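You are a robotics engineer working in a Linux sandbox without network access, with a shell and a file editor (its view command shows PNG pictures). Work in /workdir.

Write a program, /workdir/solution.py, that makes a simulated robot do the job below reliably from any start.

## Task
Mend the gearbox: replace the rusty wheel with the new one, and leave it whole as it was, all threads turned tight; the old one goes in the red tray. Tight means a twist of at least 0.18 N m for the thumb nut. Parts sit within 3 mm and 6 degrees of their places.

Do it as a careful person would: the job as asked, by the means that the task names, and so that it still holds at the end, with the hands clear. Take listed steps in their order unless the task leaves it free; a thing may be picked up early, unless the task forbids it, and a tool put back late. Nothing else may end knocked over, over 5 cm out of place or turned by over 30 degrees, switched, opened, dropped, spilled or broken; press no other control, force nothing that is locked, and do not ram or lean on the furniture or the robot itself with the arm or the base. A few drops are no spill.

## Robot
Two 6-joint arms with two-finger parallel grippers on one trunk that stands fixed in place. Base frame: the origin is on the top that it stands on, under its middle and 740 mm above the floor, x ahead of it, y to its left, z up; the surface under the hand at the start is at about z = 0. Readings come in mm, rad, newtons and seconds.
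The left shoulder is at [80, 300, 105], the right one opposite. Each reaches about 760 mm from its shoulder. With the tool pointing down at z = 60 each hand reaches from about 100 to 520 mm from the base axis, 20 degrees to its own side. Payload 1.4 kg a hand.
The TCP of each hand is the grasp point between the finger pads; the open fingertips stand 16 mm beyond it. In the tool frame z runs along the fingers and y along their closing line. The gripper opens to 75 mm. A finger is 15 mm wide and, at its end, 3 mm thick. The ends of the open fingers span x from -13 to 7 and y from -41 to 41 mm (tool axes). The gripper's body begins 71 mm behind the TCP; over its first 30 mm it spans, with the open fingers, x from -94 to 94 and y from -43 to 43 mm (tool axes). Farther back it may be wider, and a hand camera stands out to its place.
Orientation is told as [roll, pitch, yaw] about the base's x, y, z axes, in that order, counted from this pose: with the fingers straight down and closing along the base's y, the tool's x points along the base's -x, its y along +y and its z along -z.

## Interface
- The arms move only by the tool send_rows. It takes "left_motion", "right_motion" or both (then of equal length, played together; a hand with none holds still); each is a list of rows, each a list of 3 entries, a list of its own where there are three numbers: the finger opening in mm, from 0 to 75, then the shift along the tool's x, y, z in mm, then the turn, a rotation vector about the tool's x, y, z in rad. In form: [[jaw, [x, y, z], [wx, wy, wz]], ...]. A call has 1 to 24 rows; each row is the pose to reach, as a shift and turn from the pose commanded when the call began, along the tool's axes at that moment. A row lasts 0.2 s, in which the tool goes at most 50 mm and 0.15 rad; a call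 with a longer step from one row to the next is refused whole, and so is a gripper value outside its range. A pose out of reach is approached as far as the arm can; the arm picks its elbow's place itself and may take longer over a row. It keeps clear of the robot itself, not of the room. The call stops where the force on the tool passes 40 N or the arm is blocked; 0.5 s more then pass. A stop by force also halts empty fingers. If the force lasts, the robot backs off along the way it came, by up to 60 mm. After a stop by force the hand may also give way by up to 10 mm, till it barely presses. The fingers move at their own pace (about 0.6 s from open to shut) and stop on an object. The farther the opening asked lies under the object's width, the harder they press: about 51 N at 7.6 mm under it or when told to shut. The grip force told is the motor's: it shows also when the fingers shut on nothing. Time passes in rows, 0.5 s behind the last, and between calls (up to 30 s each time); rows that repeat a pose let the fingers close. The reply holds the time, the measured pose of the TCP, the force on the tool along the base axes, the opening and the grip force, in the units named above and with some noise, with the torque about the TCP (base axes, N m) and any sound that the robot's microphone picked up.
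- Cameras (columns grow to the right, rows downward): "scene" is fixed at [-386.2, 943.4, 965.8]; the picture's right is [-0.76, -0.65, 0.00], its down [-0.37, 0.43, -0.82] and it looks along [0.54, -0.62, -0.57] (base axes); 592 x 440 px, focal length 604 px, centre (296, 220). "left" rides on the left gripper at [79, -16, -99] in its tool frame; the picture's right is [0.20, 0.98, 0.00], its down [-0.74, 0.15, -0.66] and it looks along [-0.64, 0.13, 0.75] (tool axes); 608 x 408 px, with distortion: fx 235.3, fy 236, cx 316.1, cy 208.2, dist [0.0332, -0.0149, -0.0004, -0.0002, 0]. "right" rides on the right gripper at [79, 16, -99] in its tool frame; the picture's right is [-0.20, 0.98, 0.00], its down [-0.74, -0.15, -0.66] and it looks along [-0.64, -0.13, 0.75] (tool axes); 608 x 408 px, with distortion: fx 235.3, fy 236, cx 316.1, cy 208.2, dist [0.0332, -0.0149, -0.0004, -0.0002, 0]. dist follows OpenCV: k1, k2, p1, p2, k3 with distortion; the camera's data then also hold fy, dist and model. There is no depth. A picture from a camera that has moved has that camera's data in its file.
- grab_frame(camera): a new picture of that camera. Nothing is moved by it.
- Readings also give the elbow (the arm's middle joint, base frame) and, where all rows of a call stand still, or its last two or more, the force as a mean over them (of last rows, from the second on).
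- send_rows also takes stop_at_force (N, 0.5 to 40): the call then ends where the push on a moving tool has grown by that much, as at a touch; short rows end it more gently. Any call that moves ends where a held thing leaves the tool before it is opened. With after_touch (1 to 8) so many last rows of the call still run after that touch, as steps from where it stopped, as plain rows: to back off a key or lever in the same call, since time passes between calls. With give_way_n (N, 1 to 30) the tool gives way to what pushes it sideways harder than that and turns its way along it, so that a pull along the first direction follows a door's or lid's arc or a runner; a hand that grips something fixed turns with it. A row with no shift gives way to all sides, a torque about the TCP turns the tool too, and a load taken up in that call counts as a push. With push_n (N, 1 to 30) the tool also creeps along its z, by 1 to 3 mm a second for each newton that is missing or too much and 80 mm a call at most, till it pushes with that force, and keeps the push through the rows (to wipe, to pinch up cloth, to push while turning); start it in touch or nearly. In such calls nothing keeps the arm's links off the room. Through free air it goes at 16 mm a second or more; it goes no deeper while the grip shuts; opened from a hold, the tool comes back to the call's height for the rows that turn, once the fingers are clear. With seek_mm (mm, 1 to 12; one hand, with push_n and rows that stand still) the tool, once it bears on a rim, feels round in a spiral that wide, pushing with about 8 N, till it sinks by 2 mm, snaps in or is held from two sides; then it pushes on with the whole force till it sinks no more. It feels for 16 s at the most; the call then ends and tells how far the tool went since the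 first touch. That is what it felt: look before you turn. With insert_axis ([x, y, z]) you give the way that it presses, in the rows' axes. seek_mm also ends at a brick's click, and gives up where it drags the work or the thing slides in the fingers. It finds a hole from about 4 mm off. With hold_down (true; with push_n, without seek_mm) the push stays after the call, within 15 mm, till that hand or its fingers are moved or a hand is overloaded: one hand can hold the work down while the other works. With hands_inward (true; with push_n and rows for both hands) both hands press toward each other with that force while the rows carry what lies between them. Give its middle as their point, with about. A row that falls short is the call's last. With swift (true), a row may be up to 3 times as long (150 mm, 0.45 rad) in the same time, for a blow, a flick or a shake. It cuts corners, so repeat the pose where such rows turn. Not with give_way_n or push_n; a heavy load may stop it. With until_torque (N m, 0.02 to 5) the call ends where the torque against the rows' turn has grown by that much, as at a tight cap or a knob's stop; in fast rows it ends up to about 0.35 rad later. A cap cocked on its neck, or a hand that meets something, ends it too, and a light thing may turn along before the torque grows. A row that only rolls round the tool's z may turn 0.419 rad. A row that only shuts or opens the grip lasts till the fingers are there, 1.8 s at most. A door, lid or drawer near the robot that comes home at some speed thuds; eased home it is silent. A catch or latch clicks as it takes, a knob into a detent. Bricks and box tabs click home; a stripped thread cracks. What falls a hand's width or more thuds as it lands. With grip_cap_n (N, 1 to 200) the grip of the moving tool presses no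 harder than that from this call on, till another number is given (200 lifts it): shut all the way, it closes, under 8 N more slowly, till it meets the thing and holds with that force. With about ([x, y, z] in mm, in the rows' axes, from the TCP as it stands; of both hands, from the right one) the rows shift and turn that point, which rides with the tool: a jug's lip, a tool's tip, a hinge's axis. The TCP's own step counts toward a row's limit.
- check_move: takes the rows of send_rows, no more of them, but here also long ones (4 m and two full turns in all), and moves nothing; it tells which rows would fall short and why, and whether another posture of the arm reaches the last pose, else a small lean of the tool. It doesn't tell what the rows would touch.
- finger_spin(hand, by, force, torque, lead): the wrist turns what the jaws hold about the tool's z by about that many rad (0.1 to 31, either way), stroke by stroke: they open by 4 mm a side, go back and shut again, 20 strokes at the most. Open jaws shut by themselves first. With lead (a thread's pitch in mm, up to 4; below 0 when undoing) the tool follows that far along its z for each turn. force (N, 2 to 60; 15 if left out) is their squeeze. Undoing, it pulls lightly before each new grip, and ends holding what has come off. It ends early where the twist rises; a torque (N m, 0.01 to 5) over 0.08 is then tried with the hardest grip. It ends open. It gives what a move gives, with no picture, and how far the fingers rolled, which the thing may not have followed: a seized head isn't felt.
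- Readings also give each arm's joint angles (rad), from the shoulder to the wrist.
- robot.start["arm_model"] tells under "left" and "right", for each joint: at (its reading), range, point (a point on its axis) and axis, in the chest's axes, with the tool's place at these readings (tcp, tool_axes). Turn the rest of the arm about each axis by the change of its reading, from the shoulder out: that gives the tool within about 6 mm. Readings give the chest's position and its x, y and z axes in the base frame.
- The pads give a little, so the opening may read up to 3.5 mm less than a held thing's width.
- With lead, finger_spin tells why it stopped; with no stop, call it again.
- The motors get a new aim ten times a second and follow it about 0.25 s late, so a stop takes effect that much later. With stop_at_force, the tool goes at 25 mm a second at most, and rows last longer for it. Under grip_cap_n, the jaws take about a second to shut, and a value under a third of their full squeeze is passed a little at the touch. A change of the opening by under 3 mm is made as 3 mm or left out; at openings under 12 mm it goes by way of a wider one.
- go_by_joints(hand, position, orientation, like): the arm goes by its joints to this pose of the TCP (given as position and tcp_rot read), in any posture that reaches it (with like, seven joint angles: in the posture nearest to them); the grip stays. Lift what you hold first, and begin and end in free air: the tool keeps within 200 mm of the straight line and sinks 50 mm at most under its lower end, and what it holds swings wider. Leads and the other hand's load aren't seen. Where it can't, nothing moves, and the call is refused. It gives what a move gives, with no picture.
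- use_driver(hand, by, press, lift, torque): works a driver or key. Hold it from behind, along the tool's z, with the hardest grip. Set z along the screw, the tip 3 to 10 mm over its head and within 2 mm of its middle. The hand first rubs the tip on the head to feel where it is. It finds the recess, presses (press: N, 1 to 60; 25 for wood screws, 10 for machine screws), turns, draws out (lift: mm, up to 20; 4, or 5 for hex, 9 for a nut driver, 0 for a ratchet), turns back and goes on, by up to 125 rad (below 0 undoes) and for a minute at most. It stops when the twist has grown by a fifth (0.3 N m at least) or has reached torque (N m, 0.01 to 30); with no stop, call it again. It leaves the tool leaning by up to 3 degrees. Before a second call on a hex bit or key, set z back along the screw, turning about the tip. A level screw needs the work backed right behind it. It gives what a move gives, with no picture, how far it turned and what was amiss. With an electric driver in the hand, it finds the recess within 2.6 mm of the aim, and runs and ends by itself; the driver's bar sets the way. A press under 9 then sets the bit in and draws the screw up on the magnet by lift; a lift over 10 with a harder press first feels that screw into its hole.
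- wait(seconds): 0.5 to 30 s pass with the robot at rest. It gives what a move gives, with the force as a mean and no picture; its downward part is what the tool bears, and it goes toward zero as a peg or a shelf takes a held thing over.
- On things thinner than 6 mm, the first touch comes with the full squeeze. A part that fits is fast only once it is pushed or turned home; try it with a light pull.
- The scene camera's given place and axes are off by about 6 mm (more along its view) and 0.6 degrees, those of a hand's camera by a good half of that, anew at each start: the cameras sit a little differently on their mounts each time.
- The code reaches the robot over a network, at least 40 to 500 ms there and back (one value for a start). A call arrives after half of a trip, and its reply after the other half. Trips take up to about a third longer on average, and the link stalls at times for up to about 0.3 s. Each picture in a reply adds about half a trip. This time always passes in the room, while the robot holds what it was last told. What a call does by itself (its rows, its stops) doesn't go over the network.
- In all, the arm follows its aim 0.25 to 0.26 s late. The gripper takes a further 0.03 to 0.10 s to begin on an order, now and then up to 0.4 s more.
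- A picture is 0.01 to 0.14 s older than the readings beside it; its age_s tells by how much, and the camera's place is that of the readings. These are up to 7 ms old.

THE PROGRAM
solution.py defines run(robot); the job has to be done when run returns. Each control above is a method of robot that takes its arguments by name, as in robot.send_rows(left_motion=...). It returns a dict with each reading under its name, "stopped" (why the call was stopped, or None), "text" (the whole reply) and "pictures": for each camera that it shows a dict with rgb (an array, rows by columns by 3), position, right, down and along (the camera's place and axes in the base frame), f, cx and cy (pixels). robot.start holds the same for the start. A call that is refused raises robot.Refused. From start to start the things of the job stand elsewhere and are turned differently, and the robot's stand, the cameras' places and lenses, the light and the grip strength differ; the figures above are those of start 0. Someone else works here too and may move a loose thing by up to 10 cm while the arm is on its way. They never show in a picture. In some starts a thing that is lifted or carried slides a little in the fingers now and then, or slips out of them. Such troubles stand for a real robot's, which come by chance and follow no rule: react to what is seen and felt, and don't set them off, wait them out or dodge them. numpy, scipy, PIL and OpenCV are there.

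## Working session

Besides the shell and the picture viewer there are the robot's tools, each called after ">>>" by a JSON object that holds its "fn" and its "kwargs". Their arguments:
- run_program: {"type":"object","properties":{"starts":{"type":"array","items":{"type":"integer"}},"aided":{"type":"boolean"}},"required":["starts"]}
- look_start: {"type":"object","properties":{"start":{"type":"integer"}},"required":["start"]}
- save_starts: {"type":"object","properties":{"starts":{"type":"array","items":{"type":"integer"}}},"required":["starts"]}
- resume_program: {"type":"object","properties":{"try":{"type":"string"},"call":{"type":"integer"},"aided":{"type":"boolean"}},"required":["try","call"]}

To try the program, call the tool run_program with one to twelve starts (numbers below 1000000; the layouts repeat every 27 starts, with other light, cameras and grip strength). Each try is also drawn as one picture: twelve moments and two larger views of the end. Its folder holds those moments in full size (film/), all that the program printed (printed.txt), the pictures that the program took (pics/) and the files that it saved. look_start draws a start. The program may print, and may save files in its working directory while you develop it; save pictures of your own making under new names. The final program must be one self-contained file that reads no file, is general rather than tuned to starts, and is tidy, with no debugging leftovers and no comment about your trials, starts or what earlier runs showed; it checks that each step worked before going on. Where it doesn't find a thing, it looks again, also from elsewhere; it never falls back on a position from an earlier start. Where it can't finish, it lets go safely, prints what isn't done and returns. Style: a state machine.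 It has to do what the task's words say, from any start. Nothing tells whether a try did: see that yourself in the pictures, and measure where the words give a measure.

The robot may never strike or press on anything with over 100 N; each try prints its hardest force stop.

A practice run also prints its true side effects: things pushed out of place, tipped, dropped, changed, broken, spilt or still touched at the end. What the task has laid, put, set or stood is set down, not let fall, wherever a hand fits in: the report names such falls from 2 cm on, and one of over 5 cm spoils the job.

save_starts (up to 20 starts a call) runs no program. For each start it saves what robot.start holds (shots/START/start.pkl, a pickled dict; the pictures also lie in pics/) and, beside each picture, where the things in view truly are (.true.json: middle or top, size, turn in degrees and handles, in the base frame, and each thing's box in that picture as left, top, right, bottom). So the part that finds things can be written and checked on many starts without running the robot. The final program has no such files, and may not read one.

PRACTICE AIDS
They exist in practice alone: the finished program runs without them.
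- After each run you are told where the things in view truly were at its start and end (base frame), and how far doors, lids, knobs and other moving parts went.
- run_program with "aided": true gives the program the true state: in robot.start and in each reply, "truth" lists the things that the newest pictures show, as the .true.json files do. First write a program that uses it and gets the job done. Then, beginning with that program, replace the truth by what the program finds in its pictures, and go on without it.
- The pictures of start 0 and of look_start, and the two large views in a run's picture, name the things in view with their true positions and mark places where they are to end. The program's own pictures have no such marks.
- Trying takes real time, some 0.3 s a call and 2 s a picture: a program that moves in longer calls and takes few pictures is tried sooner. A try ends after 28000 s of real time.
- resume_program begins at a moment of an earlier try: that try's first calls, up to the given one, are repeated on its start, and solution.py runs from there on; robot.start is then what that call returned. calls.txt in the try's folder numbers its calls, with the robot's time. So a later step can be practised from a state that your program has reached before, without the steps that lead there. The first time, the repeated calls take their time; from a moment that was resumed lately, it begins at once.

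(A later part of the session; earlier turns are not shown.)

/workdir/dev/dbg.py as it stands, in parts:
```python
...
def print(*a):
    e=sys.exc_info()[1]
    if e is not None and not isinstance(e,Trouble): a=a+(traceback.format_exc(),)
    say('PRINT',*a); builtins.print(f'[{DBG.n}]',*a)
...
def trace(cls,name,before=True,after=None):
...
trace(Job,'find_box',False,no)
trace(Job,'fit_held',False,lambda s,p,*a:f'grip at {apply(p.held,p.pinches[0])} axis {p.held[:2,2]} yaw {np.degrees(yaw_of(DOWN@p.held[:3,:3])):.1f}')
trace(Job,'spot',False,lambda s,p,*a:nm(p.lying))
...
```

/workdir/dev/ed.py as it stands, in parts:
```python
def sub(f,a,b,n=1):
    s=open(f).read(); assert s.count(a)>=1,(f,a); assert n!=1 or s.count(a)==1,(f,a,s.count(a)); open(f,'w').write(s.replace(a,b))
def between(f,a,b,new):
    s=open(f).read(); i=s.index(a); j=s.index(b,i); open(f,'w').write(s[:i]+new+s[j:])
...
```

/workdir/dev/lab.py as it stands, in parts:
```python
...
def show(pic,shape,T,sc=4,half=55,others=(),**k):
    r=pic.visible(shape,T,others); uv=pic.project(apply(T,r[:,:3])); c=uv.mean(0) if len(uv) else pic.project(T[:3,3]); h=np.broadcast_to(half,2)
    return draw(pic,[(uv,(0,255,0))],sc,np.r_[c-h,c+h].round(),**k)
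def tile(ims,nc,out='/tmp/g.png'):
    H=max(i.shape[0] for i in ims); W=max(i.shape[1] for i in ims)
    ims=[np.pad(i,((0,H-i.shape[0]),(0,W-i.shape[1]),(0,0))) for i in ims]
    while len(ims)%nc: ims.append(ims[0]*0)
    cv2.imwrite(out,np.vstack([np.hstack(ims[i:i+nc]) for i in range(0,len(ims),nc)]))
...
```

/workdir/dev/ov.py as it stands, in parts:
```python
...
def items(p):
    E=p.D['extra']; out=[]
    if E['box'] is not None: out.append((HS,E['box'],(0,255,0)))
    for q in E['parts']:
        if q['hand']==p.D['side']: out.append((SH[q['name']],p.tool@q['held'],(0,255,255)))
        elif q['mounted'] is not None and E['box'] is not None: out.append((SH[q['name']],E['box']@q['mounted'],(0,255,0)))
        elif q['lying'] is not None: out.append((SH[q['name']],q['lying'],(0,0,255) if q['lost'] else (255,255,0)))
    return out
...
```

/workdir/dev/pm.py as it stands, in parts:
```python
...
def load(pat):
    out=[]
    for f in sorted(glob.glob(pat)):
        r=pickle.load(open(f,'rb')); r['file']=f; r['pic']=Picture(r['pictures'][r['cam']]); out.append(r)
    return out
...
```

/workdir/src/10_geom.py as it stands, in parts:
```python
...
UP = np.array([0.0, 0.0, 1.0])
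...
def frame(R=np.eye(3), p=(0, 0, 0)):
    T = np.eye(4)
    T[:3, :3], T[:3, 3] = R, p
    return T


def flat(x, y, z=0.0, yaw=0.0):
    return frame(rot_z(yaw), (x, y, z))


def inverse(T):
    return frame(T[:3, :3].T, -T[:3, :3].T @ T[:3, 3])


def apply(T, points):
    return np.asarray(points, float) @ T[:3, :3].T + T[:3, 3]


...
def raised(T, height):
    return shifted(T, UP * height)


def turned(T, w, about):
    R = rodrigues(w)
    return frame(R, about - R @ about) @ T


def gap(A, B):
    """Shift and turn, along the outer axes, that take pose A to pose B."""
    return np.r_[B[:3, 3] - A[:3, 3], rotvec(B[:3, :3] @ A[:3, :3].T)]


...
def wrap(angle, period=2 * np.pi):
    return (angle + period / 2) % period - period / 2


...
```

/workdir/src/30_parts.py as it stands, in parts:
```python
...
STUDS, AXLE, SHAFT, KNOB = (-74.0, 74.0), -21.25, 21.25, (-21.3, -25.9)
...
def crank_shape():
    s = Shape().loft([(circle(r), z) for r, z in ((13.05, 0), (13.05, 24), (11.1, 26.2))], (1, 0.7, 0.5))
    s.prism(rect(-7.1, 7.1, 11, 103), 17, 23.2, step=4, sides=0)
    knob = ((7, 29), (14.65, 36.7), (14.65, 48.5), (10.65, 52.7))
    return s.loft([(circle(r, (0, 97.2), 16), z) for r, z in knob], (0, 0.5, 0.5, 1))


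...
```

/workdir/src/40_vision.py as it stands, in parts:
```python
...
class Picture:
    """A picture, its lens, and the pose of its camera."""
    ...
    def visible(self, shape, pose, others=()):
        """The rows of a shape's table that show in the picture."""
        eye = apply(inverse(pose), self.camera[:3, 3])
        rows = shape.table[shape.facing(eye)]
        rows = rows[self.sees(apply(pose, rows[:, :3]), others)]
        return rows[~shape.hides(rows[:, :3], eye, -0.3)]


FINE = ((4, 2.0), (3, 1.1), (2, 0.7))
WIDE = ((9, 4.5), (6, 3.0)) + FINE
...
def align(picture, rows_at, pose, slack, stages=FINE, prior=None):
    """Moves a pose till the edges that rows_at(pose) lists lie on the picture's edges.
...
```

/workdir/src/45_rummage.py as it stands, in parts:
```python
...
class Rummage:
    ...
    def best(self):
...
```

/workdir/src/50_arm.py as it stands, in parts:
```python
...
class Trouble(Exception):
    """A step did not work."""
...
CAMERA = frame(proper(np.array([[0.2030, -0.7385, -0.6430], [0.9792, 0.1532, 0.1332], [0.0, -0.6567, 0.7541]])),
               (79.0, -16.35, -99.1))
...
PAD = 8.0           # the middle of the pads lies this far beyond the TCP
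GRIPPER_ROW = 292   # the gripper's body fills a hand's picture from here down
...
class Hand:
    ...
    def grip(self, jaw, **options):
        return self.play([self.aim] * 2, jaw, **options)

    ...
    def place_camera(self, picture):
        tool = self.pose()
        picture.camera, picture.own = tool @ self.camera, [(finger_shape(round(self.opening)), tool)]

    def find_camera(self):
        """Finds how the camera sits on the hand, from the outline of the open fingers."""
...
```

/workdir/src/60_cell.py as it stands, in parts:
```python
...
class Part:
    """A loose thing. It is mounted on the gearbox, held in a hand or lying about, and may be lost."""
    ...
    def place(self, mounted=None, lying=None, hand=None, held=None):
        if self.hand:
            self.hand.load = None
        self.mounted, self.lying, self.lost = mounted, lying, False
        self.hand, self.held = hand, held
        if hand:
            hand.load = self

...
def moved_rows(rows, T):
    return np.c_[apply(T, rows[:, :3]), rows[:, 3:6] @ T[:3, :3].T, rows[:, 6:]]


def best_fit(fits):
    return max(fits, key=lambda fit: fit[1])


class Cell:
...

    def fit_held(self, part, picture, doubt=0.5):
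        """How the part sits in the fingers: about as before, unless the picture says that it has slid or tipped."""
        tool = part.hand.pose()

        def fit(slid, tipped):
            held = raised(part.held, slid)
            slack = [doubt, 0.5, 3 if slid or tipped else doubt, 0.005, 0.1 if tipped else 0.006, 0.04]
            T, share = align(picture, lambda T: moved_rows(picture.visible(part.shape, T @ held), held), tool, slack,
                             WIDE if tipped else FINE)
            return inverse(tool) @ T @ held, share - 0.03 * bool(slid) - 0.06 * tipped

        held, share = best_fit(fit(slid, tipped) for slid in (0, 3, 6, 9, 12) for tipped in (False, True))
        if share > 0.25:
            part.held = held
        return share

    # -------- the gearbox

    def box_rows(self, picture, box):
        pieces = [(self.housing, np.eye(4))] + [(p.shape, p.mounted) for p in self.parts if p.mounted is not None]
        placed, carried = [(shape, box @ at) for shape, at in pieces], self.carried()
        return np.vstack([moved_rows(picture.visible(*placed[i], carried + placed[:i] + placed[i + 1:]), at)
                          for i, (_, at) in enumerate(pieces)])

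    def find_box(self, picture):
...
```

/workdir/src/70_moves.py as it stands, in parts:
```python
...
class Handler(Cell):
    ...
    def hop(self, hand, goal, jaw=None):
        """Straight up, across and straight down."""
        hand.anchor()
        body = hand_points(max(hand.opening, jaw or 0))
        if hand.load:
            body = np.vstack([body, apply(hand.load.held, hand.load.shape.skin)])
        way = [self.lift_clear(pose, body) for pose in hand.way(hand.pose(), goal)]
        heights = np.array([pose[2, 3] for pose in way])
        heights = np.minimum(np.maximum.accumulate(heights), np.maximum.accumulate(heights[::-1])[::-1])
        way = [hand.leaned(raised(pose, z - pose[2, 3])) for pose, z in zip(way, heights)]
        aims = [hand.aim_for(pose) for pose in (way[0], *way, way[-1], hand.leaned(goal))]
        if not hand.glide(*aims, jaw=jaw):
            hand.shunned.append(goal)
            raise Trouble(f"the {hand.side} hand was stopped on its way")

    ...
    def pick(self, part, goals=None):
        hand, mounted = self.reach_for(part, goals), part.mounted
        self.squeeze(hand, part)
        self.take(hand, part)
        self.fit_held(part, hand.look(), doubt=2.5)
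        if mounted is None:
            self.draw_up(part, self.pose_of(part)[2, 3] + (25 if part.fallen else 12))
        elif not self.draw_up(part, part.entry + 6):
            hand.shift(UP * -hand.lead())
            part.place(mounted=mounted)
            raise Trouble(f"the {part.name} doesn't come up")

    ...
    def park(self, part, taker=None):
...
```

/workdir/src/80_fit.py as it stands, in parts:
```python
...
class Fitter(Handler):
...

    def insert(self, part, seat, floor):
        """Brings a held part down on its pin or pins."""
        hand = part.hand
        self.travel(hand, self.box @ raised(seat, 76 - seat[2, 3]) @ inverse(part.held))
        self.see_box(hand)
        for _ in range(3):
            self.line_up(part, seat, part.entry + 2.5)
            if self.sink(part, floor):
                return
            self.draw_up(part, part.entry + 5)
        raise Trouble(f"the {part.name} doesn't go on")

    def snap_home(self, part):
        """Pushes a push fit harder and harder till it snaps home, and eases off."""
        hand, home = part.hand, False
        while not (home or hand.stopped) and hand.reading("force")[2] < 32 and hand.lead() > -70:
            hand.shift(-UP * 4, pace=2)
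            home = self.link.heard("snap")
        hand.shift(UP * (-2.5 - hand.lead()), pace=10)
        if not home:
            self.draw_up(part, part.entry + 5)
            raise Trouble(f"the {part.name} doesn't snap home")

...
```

```bash
cd /workdir && cat src/10_geom.py | sed -n 1,112p; cat dev/lab.py; cat dev/slip.py; ls runs/*/log.txt | wc -l; cat runs/027_start109/pics/677_left.json
```

```text
"""Swap the rusty wheel of the gearbox for the new one.

Lengths are mm, angles rad, poses 4x4 matrices. The gearbox's frame lies on the table midway
between its two studs, x along them, y toward its handle. Every part has a frame of its own
at the middle of its underside.
"""
from collections import Counter
from contextlib import suppress
from enum import Enum
from functools import cached_property, lru_cache
from itertools import product

import cv2
import numpy as np
from scipy.spatial.transform import Rotation

# ---------------------------------------------------------------- geometry

UP = np.array([0.0, 0.0, 1.0])
DOWN = np.diag([-1.0, 1.0, -1.0])


def rodrigues(w):
    return cv2.Rodrigues(np.asarray(w, float))[0]


def rotvec(R):
    return Rotation.from_matrix(R).as_rotvec()


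def rot_z(angle):
    return rodrigues(UP * angle)


def frame(R=np.eye(3), p=(0, 0, 0)):
    T = np.eye(4)
    T[:3, :3], T[:3, 3] = R, p
    return T


def flat(x, y, z=0.0, yaw=0.0):
    return frame(rot_z(yaw), (x, y, z))


def inverse(T):
    return frame(T[:3, :3].T, -T[:3, :3].T @ T[:3, 3])


def apply(T, points):
    return np.asarray(points, float) @ T[:3, :3].T + T[:3, 3]


def shifted(T, shift):
    return frame(T[:3, :3], T[:3, 3] + shift)


def raised(T, height):
    return shifted(T, UP * height)


def turned(T, w, about):
    R = rodrigues(w)
    return frame(R, about - R @ about) @ T


def gap(A, B):
    """Shift and turn, along the outer axes, that take pose A to pose B."""
    return np.r_[B[:3, 3] - A[:3, 3], rotvec(B[:3, :3] @ A[:3, :3].T)]


def nudged(T, step):
    return frame(rodrigues(step[3:]) @ T[:3, :3], T[:3, 3] + step[:3])


def norm(v):
    return np.linalg.norm(v, axis=-1)


def unit(v):
    return v / np.maximum(norm(v), 1e-9)[..., None]


def wrap(angle, period=2 * np.pi):
    return (angle + period / 2) % period - period / 2


def yaw_of(T):
    return np.arctan2(T[1, 0] - T[0, 1], T[0, 0] + T[1, 1])


def pointing(p, heading, lean=0.0):
    """A tool's pose: fingers down, camera on the side opposite the heading, fingertips leant toward it."""
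    return frame(rot_z(heading) @ rodrigues([0, -lean, 0]) @ DOWN, p)


def heading_of(tool):
    return yaw_of(tool[:3, :3] @ DOWN)


def tilt_of(T):
    return np.arccos(min(abs(T[2, 2]), 1))


def lattice(*axes):
    return np.stack(np.meshgrid(*axes, indexing="ij"), -1).reshape(-1, len(axes))


def proper(R):
    u, _, vt = np.linalg.svd(R)
    return u @ vt


exec(open('/workdir/dev/core.py').read())
def load_look(f):
    D=pickle.load(open(f,'rb')); p=Picture(D['data']); p.rgb=np.asarray(D['data']['rgb']); p.D=D; p.n=int(f[-8:-4]); p.file=f
    if D['side']!='scene':
        p.free_rows=GRIPPER_ROW; p.camera=D['tool']@D['C']; p.own=[(finger_shape(round(D["opening"])),D['tool'])]; p.tool=D['tool']
    return p
def looks(d,*sel):
    fs=sorted(glob.glob(f'/workdir/runs/{d}/look_*.pkl'))
    if sel: fs=[f for f in fs if any((s[0]<=int(f[-8:-4])<=s[1]) if isinstance(s,tuple) else s==int(f[-8:-4]) for s in sel)]
    return [load_look(f) for f in fs]
def draw(pic,items,sc=3,box=None,gam=0.75,rad=18,label=None):
    im=(255*(pic.rgb[:,:,::-1]/255.)**gam).astype(np.uint8)
    im=cv2.resize(im,None,fx=sc,fy=sc,interpolation=cv2.INTER_CUBIC)
    for uv,col in items:
        for p in uv:
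            if np.isfinite(p).all() and abs(p).max()<2000: cv2.circle(im,(int(((p[0]+.5)*sc-.5)*16),int(((p[1]+.5)*sc-.5)*16)),rad,col,-1,cv2.LINE_AA,4)
    if box is not None:
        box=np.clip(box,0,[pic.width,pic.height]*2); im=im[int(box[1]*sc):int(box[3]*sc),int(box[0]*sc):int(box[2]*sc)].copy()
    if im.size==0: im=np.zeros((20,20,3),np.uint8)
    cv2.putText(im,label or str(getattr(pic,'n','')),(4,14),0,0.5,(0,255,255),1)
    return im
def show(pic,shape,T,sc=4,half=55,others=(),**k):
    r=pic.visible(shape,T,others); uv=pic.project(apply(T,r[:,:3])); c=uv.mean(0) if len(uv) else pic.project(T[:3,3]); h=np.broadcast_to(half,2)
    return draw(pic,[(uv,(0,255,0))],sc,np.r_[c-h,c+h].round(),**k)
def tile(ims,nc,out='/tmp/g.png'):
    H=max(i.shape[0] for i in ims); W=max(i.shape[1] for i in ims)
    ims=[np.pad(i,((0,H-i.shape[0]),(0,W-i.shape[1]),(0,0))) for i in ims]
    while len(ims)%nc: ims.append(ims[0]*0)
    cv2.imwrite(out,np.vstack([np.hstack(ims[i:i+nc]) for i in range(0,len(ims),nc)]))
def bundle(build,PAR,data,fixed=(),sched=((3,1.5),(3,1),(2,.7),(2,.6)),prior=0.3):
    """data: dicts pic,T,(others,damp,build)"""
    names=[k for k in PAR if k not in fixed]; P0=dict(PAR); PAR=dict(PAR)
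    for reach,sig in sched:
        cache={}; M=[]
        for d in data:
            b=d.get('build',build)
            if b not in cache:
                S=b(PAR); A=S.table; dP=[]
                for k in names:
                    q=dict(PAR); q[k]+=1e-3; B=b(q).table
                    dP.append((B[:,:3]-A[:,:3])*1e3 if len(B)==len(A) else A[:,:3]*0)
                S.table=np.c_[A,np.arange(len(A))]; cache[b]=(S,np.stack(dP,-1))
            S,dP=cache[b]; pic=d['pic']; rows=pic.visible(S,d['T'],d.get('others',())); seen=inverse(pic.camera)@d['T']
            uv,n=pic.outline(apply(seen,rows[:,:3]),rows[:,3:6]@seen[:3,:3].T)
            M.append((rows,dP[rows[:,14].astype(int)],uv,n)+pic.edges(uv,n,reach))
        x=np.zeros(len(names))
        for it in range(5):
            H=np.eye(len(names))*prior; b=-prior*(x+np.array([PAR[k]-P0[k] for k in names])); keep=[]; ee=[]
            for d,(rows,dP,uv,n,off,st) in zip(data,M):
                T=d['T']; pic=d['pic']; P=apply(T,rows[:,:3]+dP@x); cur=pic.project(P); res=((cur-uv)*n).sum(1)
                o,w=nearest_edges(off,st,res,sig); w=w*rows[:,13]
                g=np.stack([((pic.project(P+0.01*e)-cur)*n).sum(1)*100 for e in np.eye(3)],1); c=T[:3,3]
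                Jp=np.c_[g,np.cross(P-c,g)]; Jm=np.einsum('ni,nik->nk',g@T[:3,:3],dP); r=o-res
                Hp=np.linalg.inv(Jp.T@(Jp*w[:,None])+np.diag(d.get('damp',[.01]*3+[100]*3))); Hpm=Jp.T@(Jm*w[:,None]); bp=Jp.T@(w*r)
                H+=Jm.T@(Jm*w[:,None])-Hpm.T@Hp@Hpm; b+=Jm.T@(w*r)-Hpm.T@Hp@bp; keep.append((Hp,Hpm,bp)); ee.append(np.sqrt((w*r*r).sum()/w.sum())); d['q']=w.sum()/rows[:,13].sum()
            dx=np.linalg.solve(H,b); x+=dx
            for d,(Hp,Hpm,bp) in zip(data,keep): d['T']=nudged(d['T'],Hp@(bp-Hpm@dx))
        for k,v in zip(names,x): PAR[k]+=v
        print(reach,sig,'rms',np.mean(ee).round(3),'q',np.mean([d['q'] for d in data]).round(3))
    print({k:round(float(v),2) for k,v in PAR.items()})
    return PAR

# forced slips: once for each chosen (part, direction), during a carry
PLAN=None; STOP_AFTER=None
_hop=Handler.hop
def hop(self,hand,goal,jaw=None):
    part=hand.load
    if PLAN and part and not part.fallen:
        key=('nut' if 'nut' in part.name else part.name.split()[0])+('+' if norm((goal[:2,3]-self.box[:2,3]))<110 else '-')
        if key in PLAN and norm(gap(hand.pose(),goal)[:2])>60:
            PLAN.remove(key); glide=hand.glide
            def g(*aims,**k):
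                rows=[]
                for start, aim in zip([hand.aim, *aims], aims):
                    way = gap(start, aim); n = int(np.ceil(max(norm(way[:3]) / 30, norm(way[3:]) / 0.14, 1e-3)))
                    rows += [nudged(start, way * i / n) for i in range(1, n + 1)]
                d=np.array([norm((r[:2,3]-self.box[:2,3])) for r in rows]); seat=(self.box@part.seat)[:2,3]
                ok=[i for i in range(1,min(len(rows),22)) if norm(rows[i][:2,3]-seat)<REACH] or [min(len(rows)-1,5)]
                k=int(RND.choice(ok)); say('FORCED SLIP',key,k,'of',len(rows),rows[k][:3,3].round())
                hand.load=None
                hand.play(rows[:k+2],([0]*k+[part.width+14]*2)[:len(rows[:k+2])]); hand.load=part
                hand.grip(0)
            hand.glide=g
            try: _hop(self,hand,goal,jaw)
            finally: del hand.glide
            return
    _hop(self,hand,goal,jaw)
Handler.hop=hop
REACH=130
_run=run
def run(robot):
    global RND,PLAN
    RND=np.random.default_rng(int(abs(robot.start['left_position'][0]*1000+robot.start['right_position'][2]*10)))
    PLAN=list(plan()); _run(robot)
def plan():
    p=list(RND.choice(['crank-','nut-','cover-','rusty-','new+','cover+','nut+','nut+','crank+'],3,replace=False)); builtins.print('PLAN',[str(x) for x in p]); return p
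58
{"position": [262.3, 26.8, 197.5], "right": [0.3147, -0.9485, 0.0364], "down": [-0.718, -0.2128, 0.6626], "along": [-0.6208, -0.2346, -0.7481], "f": 235.3, "cx": 316.1, "cy": 208.2, "fy": 236.0, "dist": [0.0332, -0.0149, -0.0004, -0.0002, 0], "model": "radial", "age_s": 0.025}
```

```bash
cd /workdir && python3 - <<'E'
import glob,re,collections,numpy as np
S=collections.defaultdict(list)
for f in sorted(glob.glob('runs/02[0-6]*/log.txt')):
    for l in open(f):
        m=re.search(r'^\[(\d+).*< fit_held (.*?) \. = ([\d.-]+) grip at',l)
        if m: S[m[2]].append((float(m[3]),f.split('/')[1],int(m[1])))
for k,v in S.items():
    a=np.array([x[0] for x in v]); print(k,len(a),np.percentile(a,[0,1,3,10,50,90]).round(2))
    print('   ',[x for x in sorted(v) if x[0]<0.3][:14])
E
```

```text
crank 253 [0.35 0.36 0.39 0.45 0.55 0.64]
    []
thumb nut 335 [0.38 0.43 0.45 0.47 0.54 0.6 ]
    []
cover 184 [0.5  0.53 0.55 0.58 0.7  0.74]
    []
rusty wheel 93 [0.19 0.19 0.2  0.21 0.54 0.65]
    [(0.19, '020_start73', 319), (0.19, '020_start73', 337), (0.2, '020_start73', 295), (0.2, '020_start73', 307), (0.2, '020_start73', 331), (0.2, '020_start73', 353), (0.2, '020_start73', 362), (0.21, '020_start73', 289), (0.21, '020_start73', 301), (0.21, '020_start73', 325), (0.21, '020_start73', 343), (0.21, '020_start73', 345), (0.21, '020_start73', 370), (0.22, '020_start73', 236)]
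new wheel 142 [0.3  0.37 0.39 0.42 0.54 0.72]
    []
```

```bash
cd /workdir && cat dev/core.py; cat dev/ed.py; cat > dev/tip.py <<'E'
exec(open('/workdir/dev/lab.py').read())
import json,time
def data(d,n):
    D=json.load(open(f'/workdir/runs/{d}/pics/{n}.json')); D['rgb']=cv2.imread(f'/workdir/runs/{d}/pics/{n}.png')[:,:,::-1].copy(); return D
class H(Hand):
    def __init__(s,side):
        s.side=side; s.mirror=np.diag([1.0,1.0 if side=='left' else -1.0,1.0]); s.camera=frame(s.mirror)@CAMERA@np.diag([s.mirror[1,1],1,1,1]); s.nom=s.camera; s.load=None
    opening=75
    def pose(s): return s.T
    def set(s,D,opening): s.D=D; s.opening=opening; s.T=Picture(D).camera@inverse(s.nom)
    def look(s):
        p=Picture(s.D); p.rgb=s.D['rgb']; p.free_rows=GRIPPER_ROW; s.place_camera(p); return p
d='027_start109'; h=H('left'); h.set(data(d,'016_left'),75); print(h.find_camera())
class C(Cell):
    def __init__(s): pass
c=C()
crank=Part("crank", crank_shape(), ("grey", "red"), 2 * np.pi, flat(SHAFT, 0, 49), 63.5,[(0, 0, 12.5), (0, 97.2, 42.6)], 26)
if __name__=='__main__':
    h.set(data(d,'673_left'),24); p=h.look(); best=[]
    for hd in np.add.outer([-np.pi / 2, np.pi / 2], [0, -0.25, 0.25]).ravel():
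        for lean in (0,.19,-.19):
            crank.place(hand=h,held=inverse(crank.grip(hd,lean))); best.append((c.fit_held(crank,p,2.5),hd,lean,crank.held))
    s,hd,lean,held=max(best,key=lambda b:b[0]); print(s,hd,lean); ims=[show(p,crank.shape,h.T@held,2,(200,140))]
    for n in ('677_left','680_left','952_left'):
        h.set(data(d,n),24); p=h.look(); crank.held=held; t=time.time()
        print(n,c.fit_held(crank,p),gap(held,crank.held),time.time()-t); ims.append(show(p,crank.shape,h.T@crank.held,2,(200,140)))
        for tip in np.arange(-1.2,1.21,.2):
            crank.held=turned(held,[0,tip,0],apply(held,crank.pinches[0])); s=c.fit_held(crank,p); print('   ',round(tip,2),round(s,2),gap(held,crank.held)[3:],apply(crank.held,crank.pinches[0]))
    tile(ims,2)
E
OMP_NUM_THREADS=1 python3 dev/tip.py
```

```text
import glob,pickle,sys,os
src=''.join(open(f).read() for f in sorted(glob.glob('/workdir/src/[1-9]*.py')))
exec(compile(src,'core','exec'))
np.set_printoptions(precision=2,suppress=True,linewidth=200)
def sub(f,a,b,n=1):
    s=open(f).read(); assert s.count(a)>=1,(f,a); assert n!=1 or s.count(a)==1,(f,a,s.count(a)); open(f,'w').write(s.replace(a,b))
def between(f,a,b,new):
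    s=open(f).read(); i=s.index(a); j=s.index(b,i); open(f,'w').write(s[:i]+new+s[j:])
G,SHP,P,V,A,C,M,F,J=[f'/workdir/src/{n}.py' for n in '10_geom 20_shape 30_parts 40_vision 50_arm 60_cell 70_moves 80_fit 90_job'.split()]
D='/workdir/dev/dbg.py'
True
0.37829576653794195 1.8207963267948966 0
677_left 0.2305325720173432 [0. 0. 0. 0. 0. 0.] 0.15390372276306152
    -1.2 0.24 [ 0.  -1.2 -0. ] [-0.37  0.44  7.11]
    -1.0 0.28 [-0.   -1.   -0.01] [-0.5   0.4   9.69]
    -0.8 0.35 [ 0.01 -0.8   0.02] [-0.82  0.32  6.95]
    -0.6 0.32 [-0.01 -0.6  -0.02] [-0.2  -0.19 11.64]
    -0.4 0.31 [ 0.   -0.51  0.01] [-1.3   0.41 12.86]
    -0.2 0.32 [-0.   -0.49 -0.01] [-2.07  0.73 14.1 ]
    -0.0 0.23 [ 0. -0.  0.] [-0.37  0.44  7.11]
    0.2 0.19 [-0.   0.2  0. ] [-0.37  0.44  7.11]
    0.4 0.18 [-0.   0.4  0. ] [-0.37  0.44  7.11]
    0.6 0.18 [-0.   0.6  0. ] [-0.37  0.44  7.11]
    0.8 0.22 [0.  0.8 0. ] [-0.37  0.44  7.11]
    1.0 0.36 [ 0.01  1.   -0.02] [-0.    0.74  7.34]
    1.2 0.14 [0.  1.2 0. ] [-0.37  0.44  7.11]
680_left 0.23694770178030602 [0. 0. 0. 0. 0. 0.] 0.14113402366638184
    -1.2 0.26 [-0.   -1.2  -0.01] [-0.29  0.52  7.1 ]
    -1.0 0.3 [-0.03 -0.84 -0.05] [ 0.71 -0.05  6.74]
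    -0.8 0.31 [-0.01 -0.83 -0.03] [-1.41 -0.32  8.56]
    -0.6 0.36 [-0.   -0.6  -0.01] [-0.7  -0.31 12.81]
    -0.4 0.33 [-0.  -0.5 -0. ] [-1.18  0.49 12.84]
    -0.2 0.33 [-0.   -0.48 -0.02] [-2.01  0.77 14.08]
    -0.0 0.24 [ 0. -0.  0.] [-0.37  0.44  7.11]
    0.2 0.2 [-0.   0.2  0. ] [-0.37  0.44  7.11]
    0.4 0.21 [-0.   0.4  0. ] [-0.37  0.44  7.11]
    0.6 0.18 [-0.   0.6  0. ] [-0.37  0.44  7.11]
    0.8 0.22 [0.  0.8 0. ] [-0.37  0.44  7.11]
    1.0 0.37 [ 0.01  1.   -0.02] [-0.57  0.29  9.58]
    1.2 0.14 [0.  1.2 0. ] [-0.37  0.44  7.11]
952_left 0.20644082813764503 [0. 0. 0. 0. 0. 0.] 0.14217758178710938
    -1.2 0.21 [ 0.  -1.2 -0. ] [-0.37  0.44  7.11]
    -1.0 0.27 [-0. -1. -0.] [-0.34  0.62 10.  ]
    -0.8 0.25 [ 0.  -0.8 -0. ] [-0.37  0.44  7.11]
    -0.6 0.35 [-0.   -0.6  -0.01] [-0.43 -0.04 10.63]
    -0.4 0.39 [ 0.   -0.58  0.01] [-3.86  0.61 14.34]
    -0.2 0.34 [ 0.   -0.5   0.01] [-4.02  0.69 15.61]
    -0.0 0.21 [ 0. -0.  0.] [-0.37  0.44  7.11]
    0.2 0.19 [-0.   0.2  0. ] [-0.37  0.44  7.11]
    0.4 0.2 [-0.   0.4  0. ] [-0.37  0.44  7.11]
    0.6 0.22 [-0.   0.6  0. ] [-0.37  0.44  7.11]
    0.8 0.16 [0.  0.8 0. ] [-0.37  0.44  7.11]
    1.0 0.22 [0. 1. 0.] [-0.37  0.44  7.11]
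    1.2 0.16 [0.  1.2 0. ] [-0.37  0.44  7.11]
```

View /tmp/g.png

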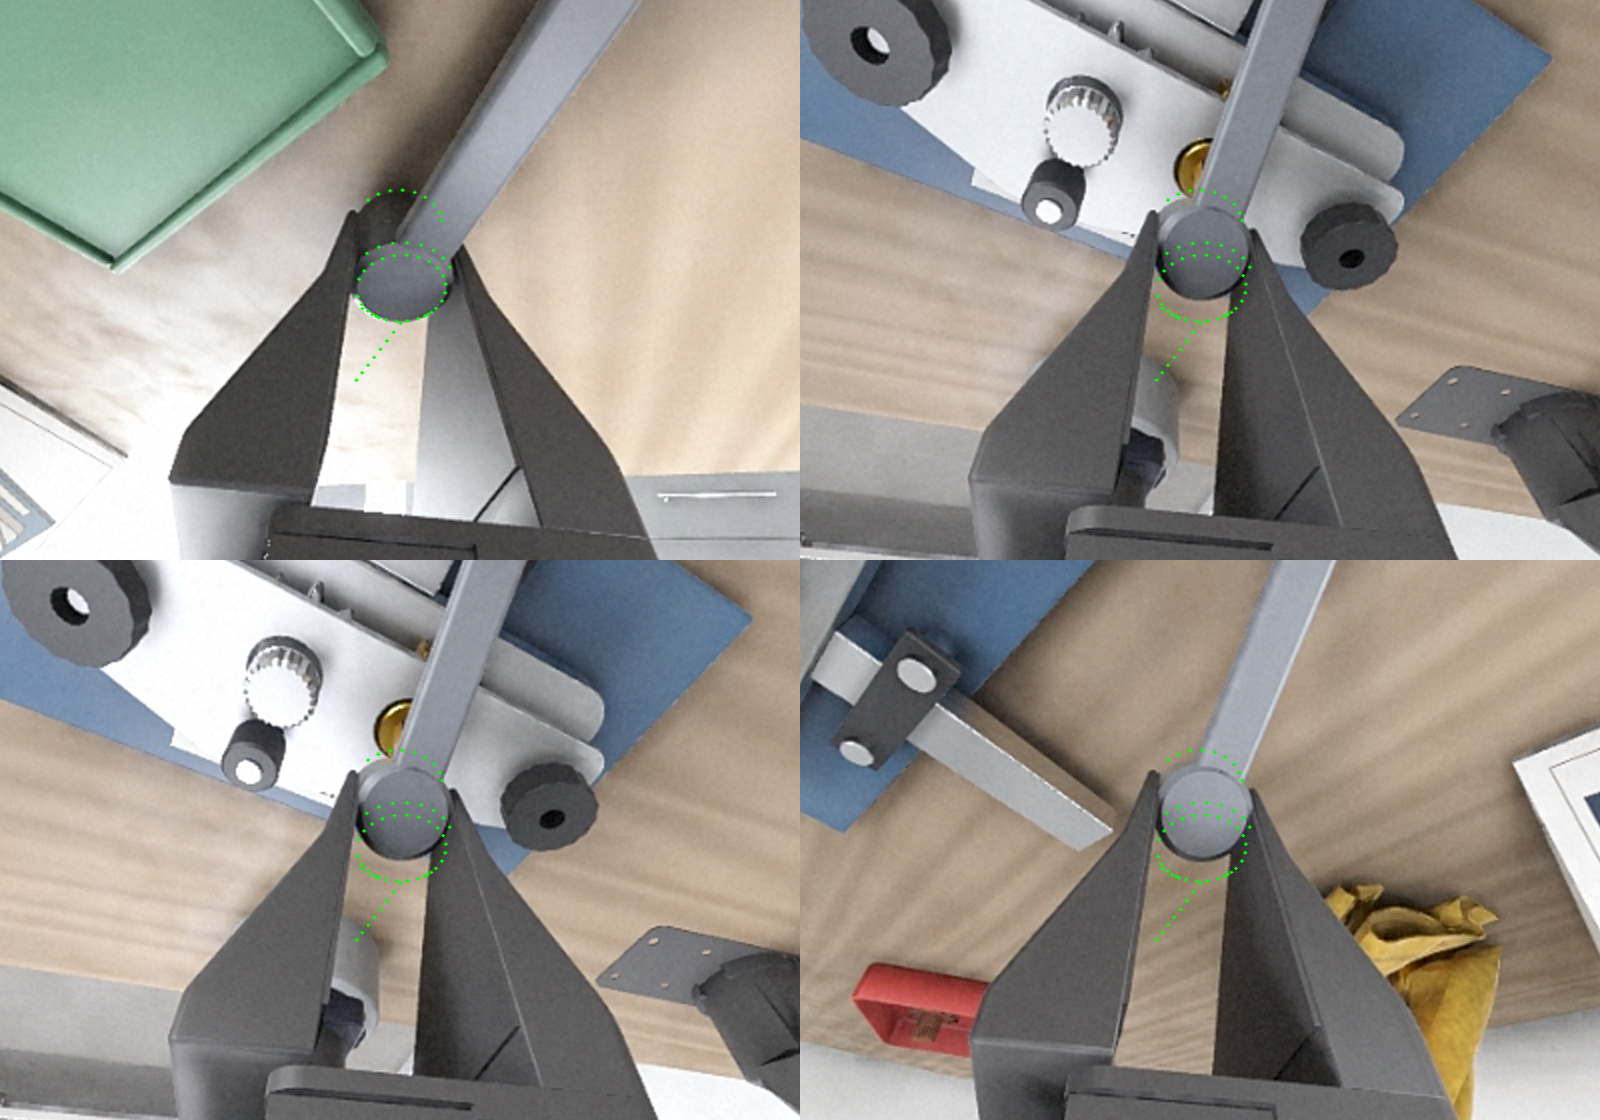

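```bash
cd /workdir && sed -i 's/np.add.outer(\[-np.pi \/ 2, np.pi \/ 2\], \[0, -0.25, 0.25\]).ravel()/-np.pi\/2+np.array([0,-.25,.25])/; s/for lean in (0,.19,-.19)/for lean in (0,.19,-.19,.38)/' dev/tip.py && OMP_NUM_THREADS=1 python3 dev/tip.py
```

```text
True
0.3525656989636582 -1.3207963267948966 0
677_left 0.12004443587146091 [0. 0. 0. 0. 0. 0.] 0.1693892478942871
    -1.2 0.24 [ 0.  -1.2  0. ] [-1.03  0.63  7.5 ]
    -1.0 0.29 [-0.   -1.   -0.01] [-0.84 -0.04  7.78]
    -0.8 0.35 [-0.02 -0.77 -0.05] [-1.04 -0.27  8.64]
    -0.6 0.42 [-0.03 -0.59 -0.09] [-1.04  0.4  11.22]
    -0.4 0.31 [-0.02 -0.47 -0.09] [-2.29  0.83 14.18]
    -0.2 0.16 [ 0.  -0.2 -0. ] [-1.03  0.63  7.5 ]
    -0.0 0.12 [ 0. -0. -0.] [-1.03  0.63  7.5 ]
    0.2 0.11 [-0.   0.2  0. ] [-1.03  0.63  7.5 ]
    0.4 0.1 [-0.   0.4  0. ] [-1.03  0.63  7.5 ]
    0.6 0.11 [-0.   0.6  0. ] [-1.03  0.63  7.5 ]
    0.8 0.12 [-0.   0.8  0. ] [-1.03  0.63  7.5 ]
    1.0 0.15 [-0.  1.  0.] [-1.03  0.63  7.5 ]
    1.2 0.18 [-0.   1.2  0. ] [-1.03  0.63  7.5 ]
680_left 0.12980592226621535 [0. 0. 0. 0. 0. 0.] 0.17729425430297852
    -1.2 0.24 [ 0.  -1.2  0. ] [-1.03  0.63  7.5 ]
    -1.0 0.29 [-0.   -1.   -0.01] [-0.83  0.06  7.83]
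    -0.8 0.35 [-0.02 -0.8  -0.05] [-1.32  0.68 11.3 ]
    -0.6 0.45 [-0.03 -0.58 -0.1 ] [-0.86  0.5  11.06]
    -0.4 0.32 [-0.01 -0.47 -0.08] [-2.27  0.89 14.16]
    -0.2 0.2 [ 0.  -0.2 -0. ] [-1.03  0.63  7.5 ]
    -0.0 0.13 [ 0. -0. -0.] [-1.03  0.63  7.5 ]
    0.2 0.11 [-0.   0.2  0. ] [-1.03  0.63  7.5 ]
    0.4 0.1 [-0.   0.4  0. ] [-1.03  0.63  7.5 ]
    0.6 0.12 [-0.   0.6  0. ] [-1.03  0.63  7.5 ]
    0.8 0.13 [-0.   0.8  0. ] [-1.03  0.63  7.5 ]
    1.0 0.16 [-0.  1.  0.] [-1.03  0.63  7.5 ]
    1.2 0.18 [-0.   1.2  0. ] [-1.03  0.63  7.5 ]
952_left 0.1315706376206957 [0. 0. 0. 0. 0. 0.] 0.18430018424987793
    -1.2 0.24 [ 0.  -1.2  0. ] [-1.03  0.63  7.5 ]
    -1.0 0.3 [ 0.01 -1.    0.02] [-0.83  0.35  7.78]
    -0.8 0.35 [-0.  -0.8 -0. ] [-1.12  0.21 10.52]
    -0.6 0.4 [-0.01 -0.62 -0.05] [-1.59  0.15 10.72]
    -0.4 0.39 [-0.01 -0.5  -0.07] [-3.07  0.9  14.16]
    -0.2 0.18 [ 0.  -0.2 -0. ] [-1.03  0.63  7.5 ]
    -0.0 0.13 [ 0. -0. -0.] [-1.03  0.63  7.5 ]
    0.2 0.1 [-0.   0.2  0. ] [-1.03  0.63  7.5 ]
    0.4 0.1 [-0.   0.4  0. ] [-1.03  0.63  7.5 ]
    0.6 0.16 [-0.   0.6  0. ] [-1.03  0.63  7.5 ]
    0.8 0.15 [-0.   0.8  0. ] [-1.03  0.63  7.5 ]
    1.0 0.19 [-0.  1.  0.] [-1.03  0.63  7.5 ]
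    1.2 0.16 [-0.   1.2  0. ] [-1.03  0.63  7.5 ]
```

View /tmp/g.png

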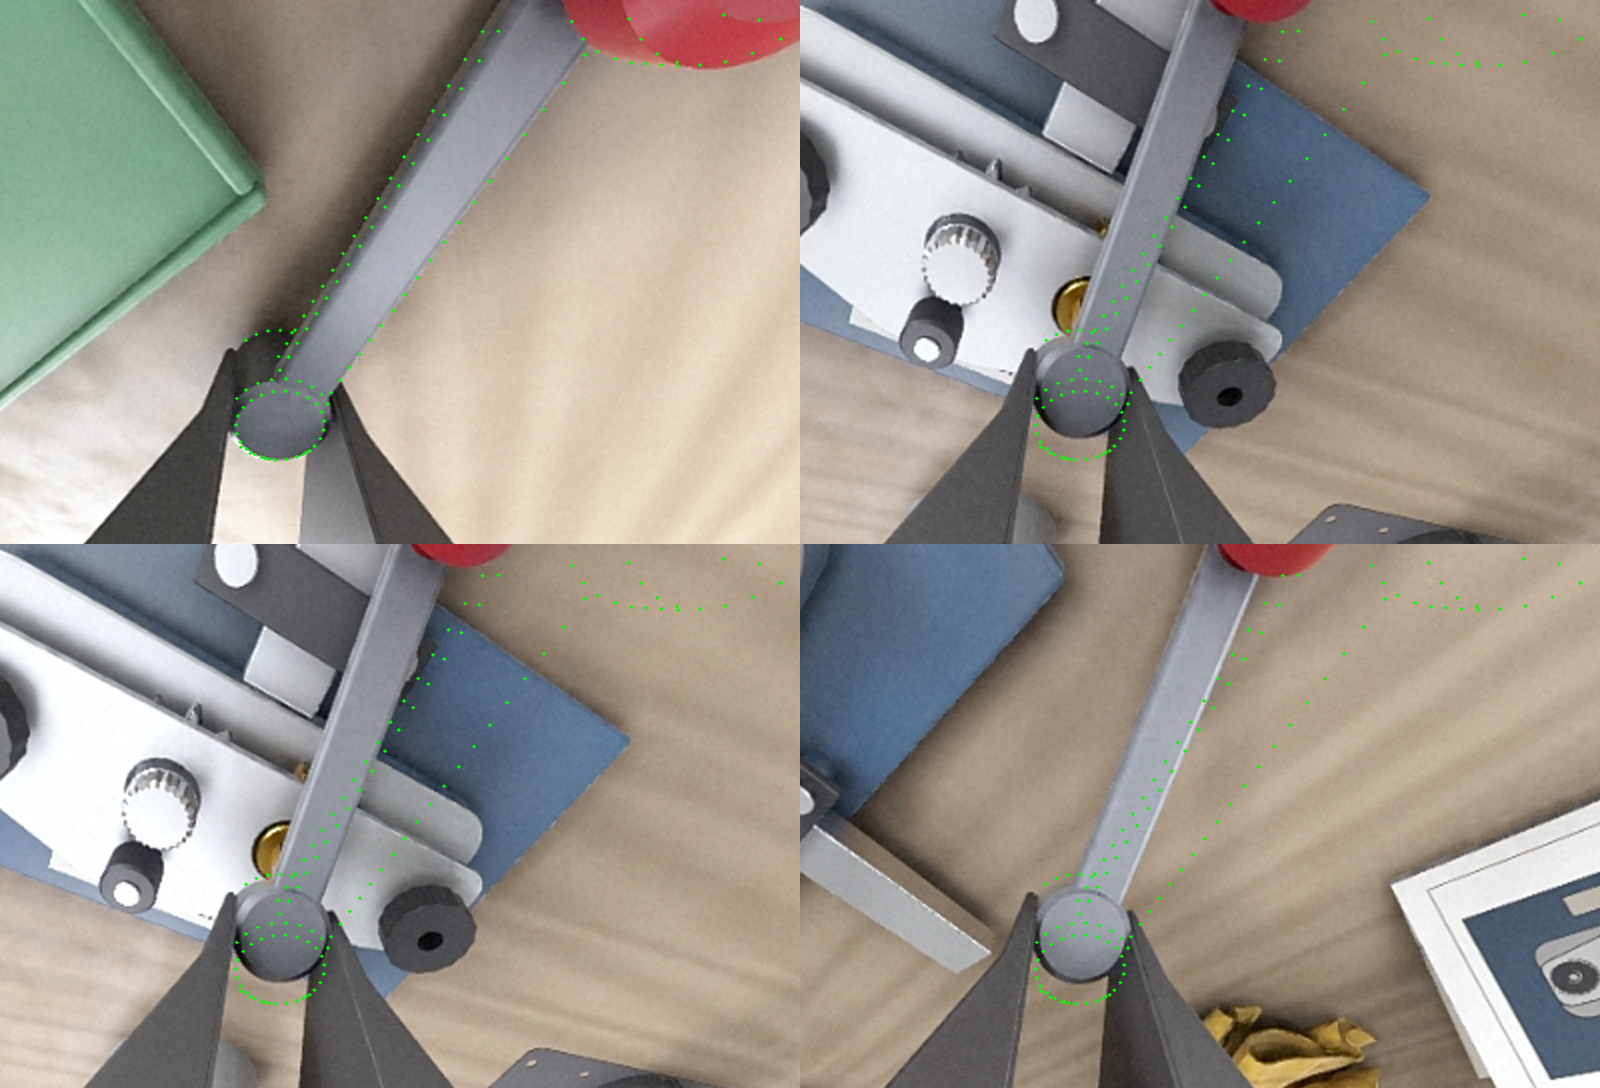

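```bash
cd /workdir && cat > /tmp/e.py <<'E'
exec(open('/workdir/dev/ed.py').read())
sub(C,"""        if hand.load:
            self.fit_held(hand.load, picture)
""","""        if hand.load:
            self.watch_load(hand.load, picture)
""")
between(C,"    def fit_held(self, part, picture, doubt=0.5):","    # -------- the gearbox",'''    def fit_held(self, part, picture, near, doubt=0.5):
        """How a part sits in the fingers, near a pose or a little slid or tipped, and the share of edges found."""
        tool = part.hand.pose()

        def fit(slid, tipped):
            held = raised(near, slid)
            slack = [doubt, 0.5, 3 if slid or tipped else doubt, 0.005, 0.1 if tipped else 0.006, 0.04]
            T, share = align(picture, lambda T: moved_rows(picture.visible(part.shape, T @ held), held), tool, slack,
                             WIDE if tipped else FINE)
            return inverse(tool) @ T @ held, share - 0.03 * bool(slid) - 0.06 * tipped

        return best_fit([(near, 0.25), *(fit(slid, tipped) for slid in (0, 3, 6, 9, 12) for tipped in (False, True))])

    def watch_load(self, part, picture):
        """Follows a held part. One that has swung far down between the pads has to be stood up anew."""
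        before = part.held
        held, share = self.fit_held(part, picture, before)
        if share < 0.4:
            lever, down = apply(before, part.shape.middle) - PAD * UP, -part.hand.pose()[2, :3]
            hang = wrap(np.arctan2(down[0], down[2]) - np.arctan2(lever[0], lever[2]))
            swings = [turned(before, [0, tip, 0], PAD * UP) for tip in np.sign(hang) * np.arange(0.15, abs(hang), 0.15)]
            held = best_fit([(held, share + 0.05), *(self.fit_held(part, picture, swing) for swing in swings)])[0]
        part.held = held
        if abs(gap(before, held)[4]) > 0.25:
            part.fallen = True
            raise Trouble(f"the {part.name} has swung round in the fingers")

''')
sub(M,"self.fit_held(part, hand.look(), doubt=2.5)","part.held = self.fit_held(part, hand.look(), part.held, doubt=2.5)[0]")
sub(F,'''    def insert(self, part, seat, floor):''','''    def back_out(self, part, why):
        """Puts a part down on the table, so that the next try begins with a new grip."""
        self.park(part)
        raise Trouble(f"the {part.name} {why}")

    def insert(self, part, seat, floor):''')
sub(F,'''        raise Trouble(f"the {part.name} doesn't go on")''','''        self.back_out(part, "doesn't go on")''')
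sub(F,'''            raise Trouble(f"the {part.name} doesn't snap home")''','''            self.back_out(part, "doesn't snap home")''')
sub(D,"""trace(Job,'fit_held',False,lambda s,p,*a:f'grip at""","""trace(Job,'fit_held',False,no)
trace(Job,'watch_load',False,lambda s,p,*a:f'grip at""")
E
python3 /tmp/e.py; grep -n "middle" src/20_shape.py; cat > /tmp/tip2.py <<'E'
__name__='x'
exec(open('/workdir/dev/tip.py').read())
h.set(data(d,'673_left'),24); p=h.look(); best=[]
for lean in np.arange(-.2,.4,.05):
    for hd in (-1.32,-1.37,-1.42):
        crank.place(hand=h,held=inverse(crank.grip(hd,lean))); best.append(c.fit_held(crank,p,crank.held,2.5)+(lean,hd))
held,s,lean,hd=best_fit(best); print(s,lean,hd,crank.shape.middle); ims=[show(p,crank.shape,h.T@held,2,(200,140))]
for n in ('677_left','680_left','952_left'):
    h.set(data(d,n),24); p=h.look(); crank.held=held; t=time.time()
    try: c.watch_load(crank,p)
    except Trouble as e: print(e)
    print(n,gap(held,crank.held),c.fit_held(crank,p,crank.held)[1],apply(crank.held,crank.pinches[0]),time.time()-t); ims.append(show(p,crank.shape,h.T@crank.held,2,(200,140)))
tile(ims,2)
E
OMP_NUM_THREADS=1 python3 /tmp/tip2.py
```

```text
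18:        middle = b + radius / np.cos(bend / 2) * np.array([-np.sin(half), np.cos(half)])
19:        out += [middle + radius * np.array([np.sin(t), -np.cos(t)])
53:    def middle(self):
True
0.3480584068613532 -5.551115123125783e-17 -1.32 [ 0.49 44.82 22.81]
the crank has swung round in the fingers
677_left [-6.42  0.08 -0.91 -0.02 -0.66 -0.05] 0.5166555774490107 [ 0.36 -0.1   9.23] 2.8990132808685303
the crank has swung round in the fingers
680_left [-7.98  1.08  4.56 -0.02 -0.54 -0.07] 0.5473202505842669 [-2.42  0.9  13.87] 2.946788787841797
the crank has swung round in the fingers
952_left [-6.9  -0.37  1.47 -0.   -0.6  -0.01] 0.45366161984281883 [-0.71 -0.18 11.18] 2.5143308639526367
```

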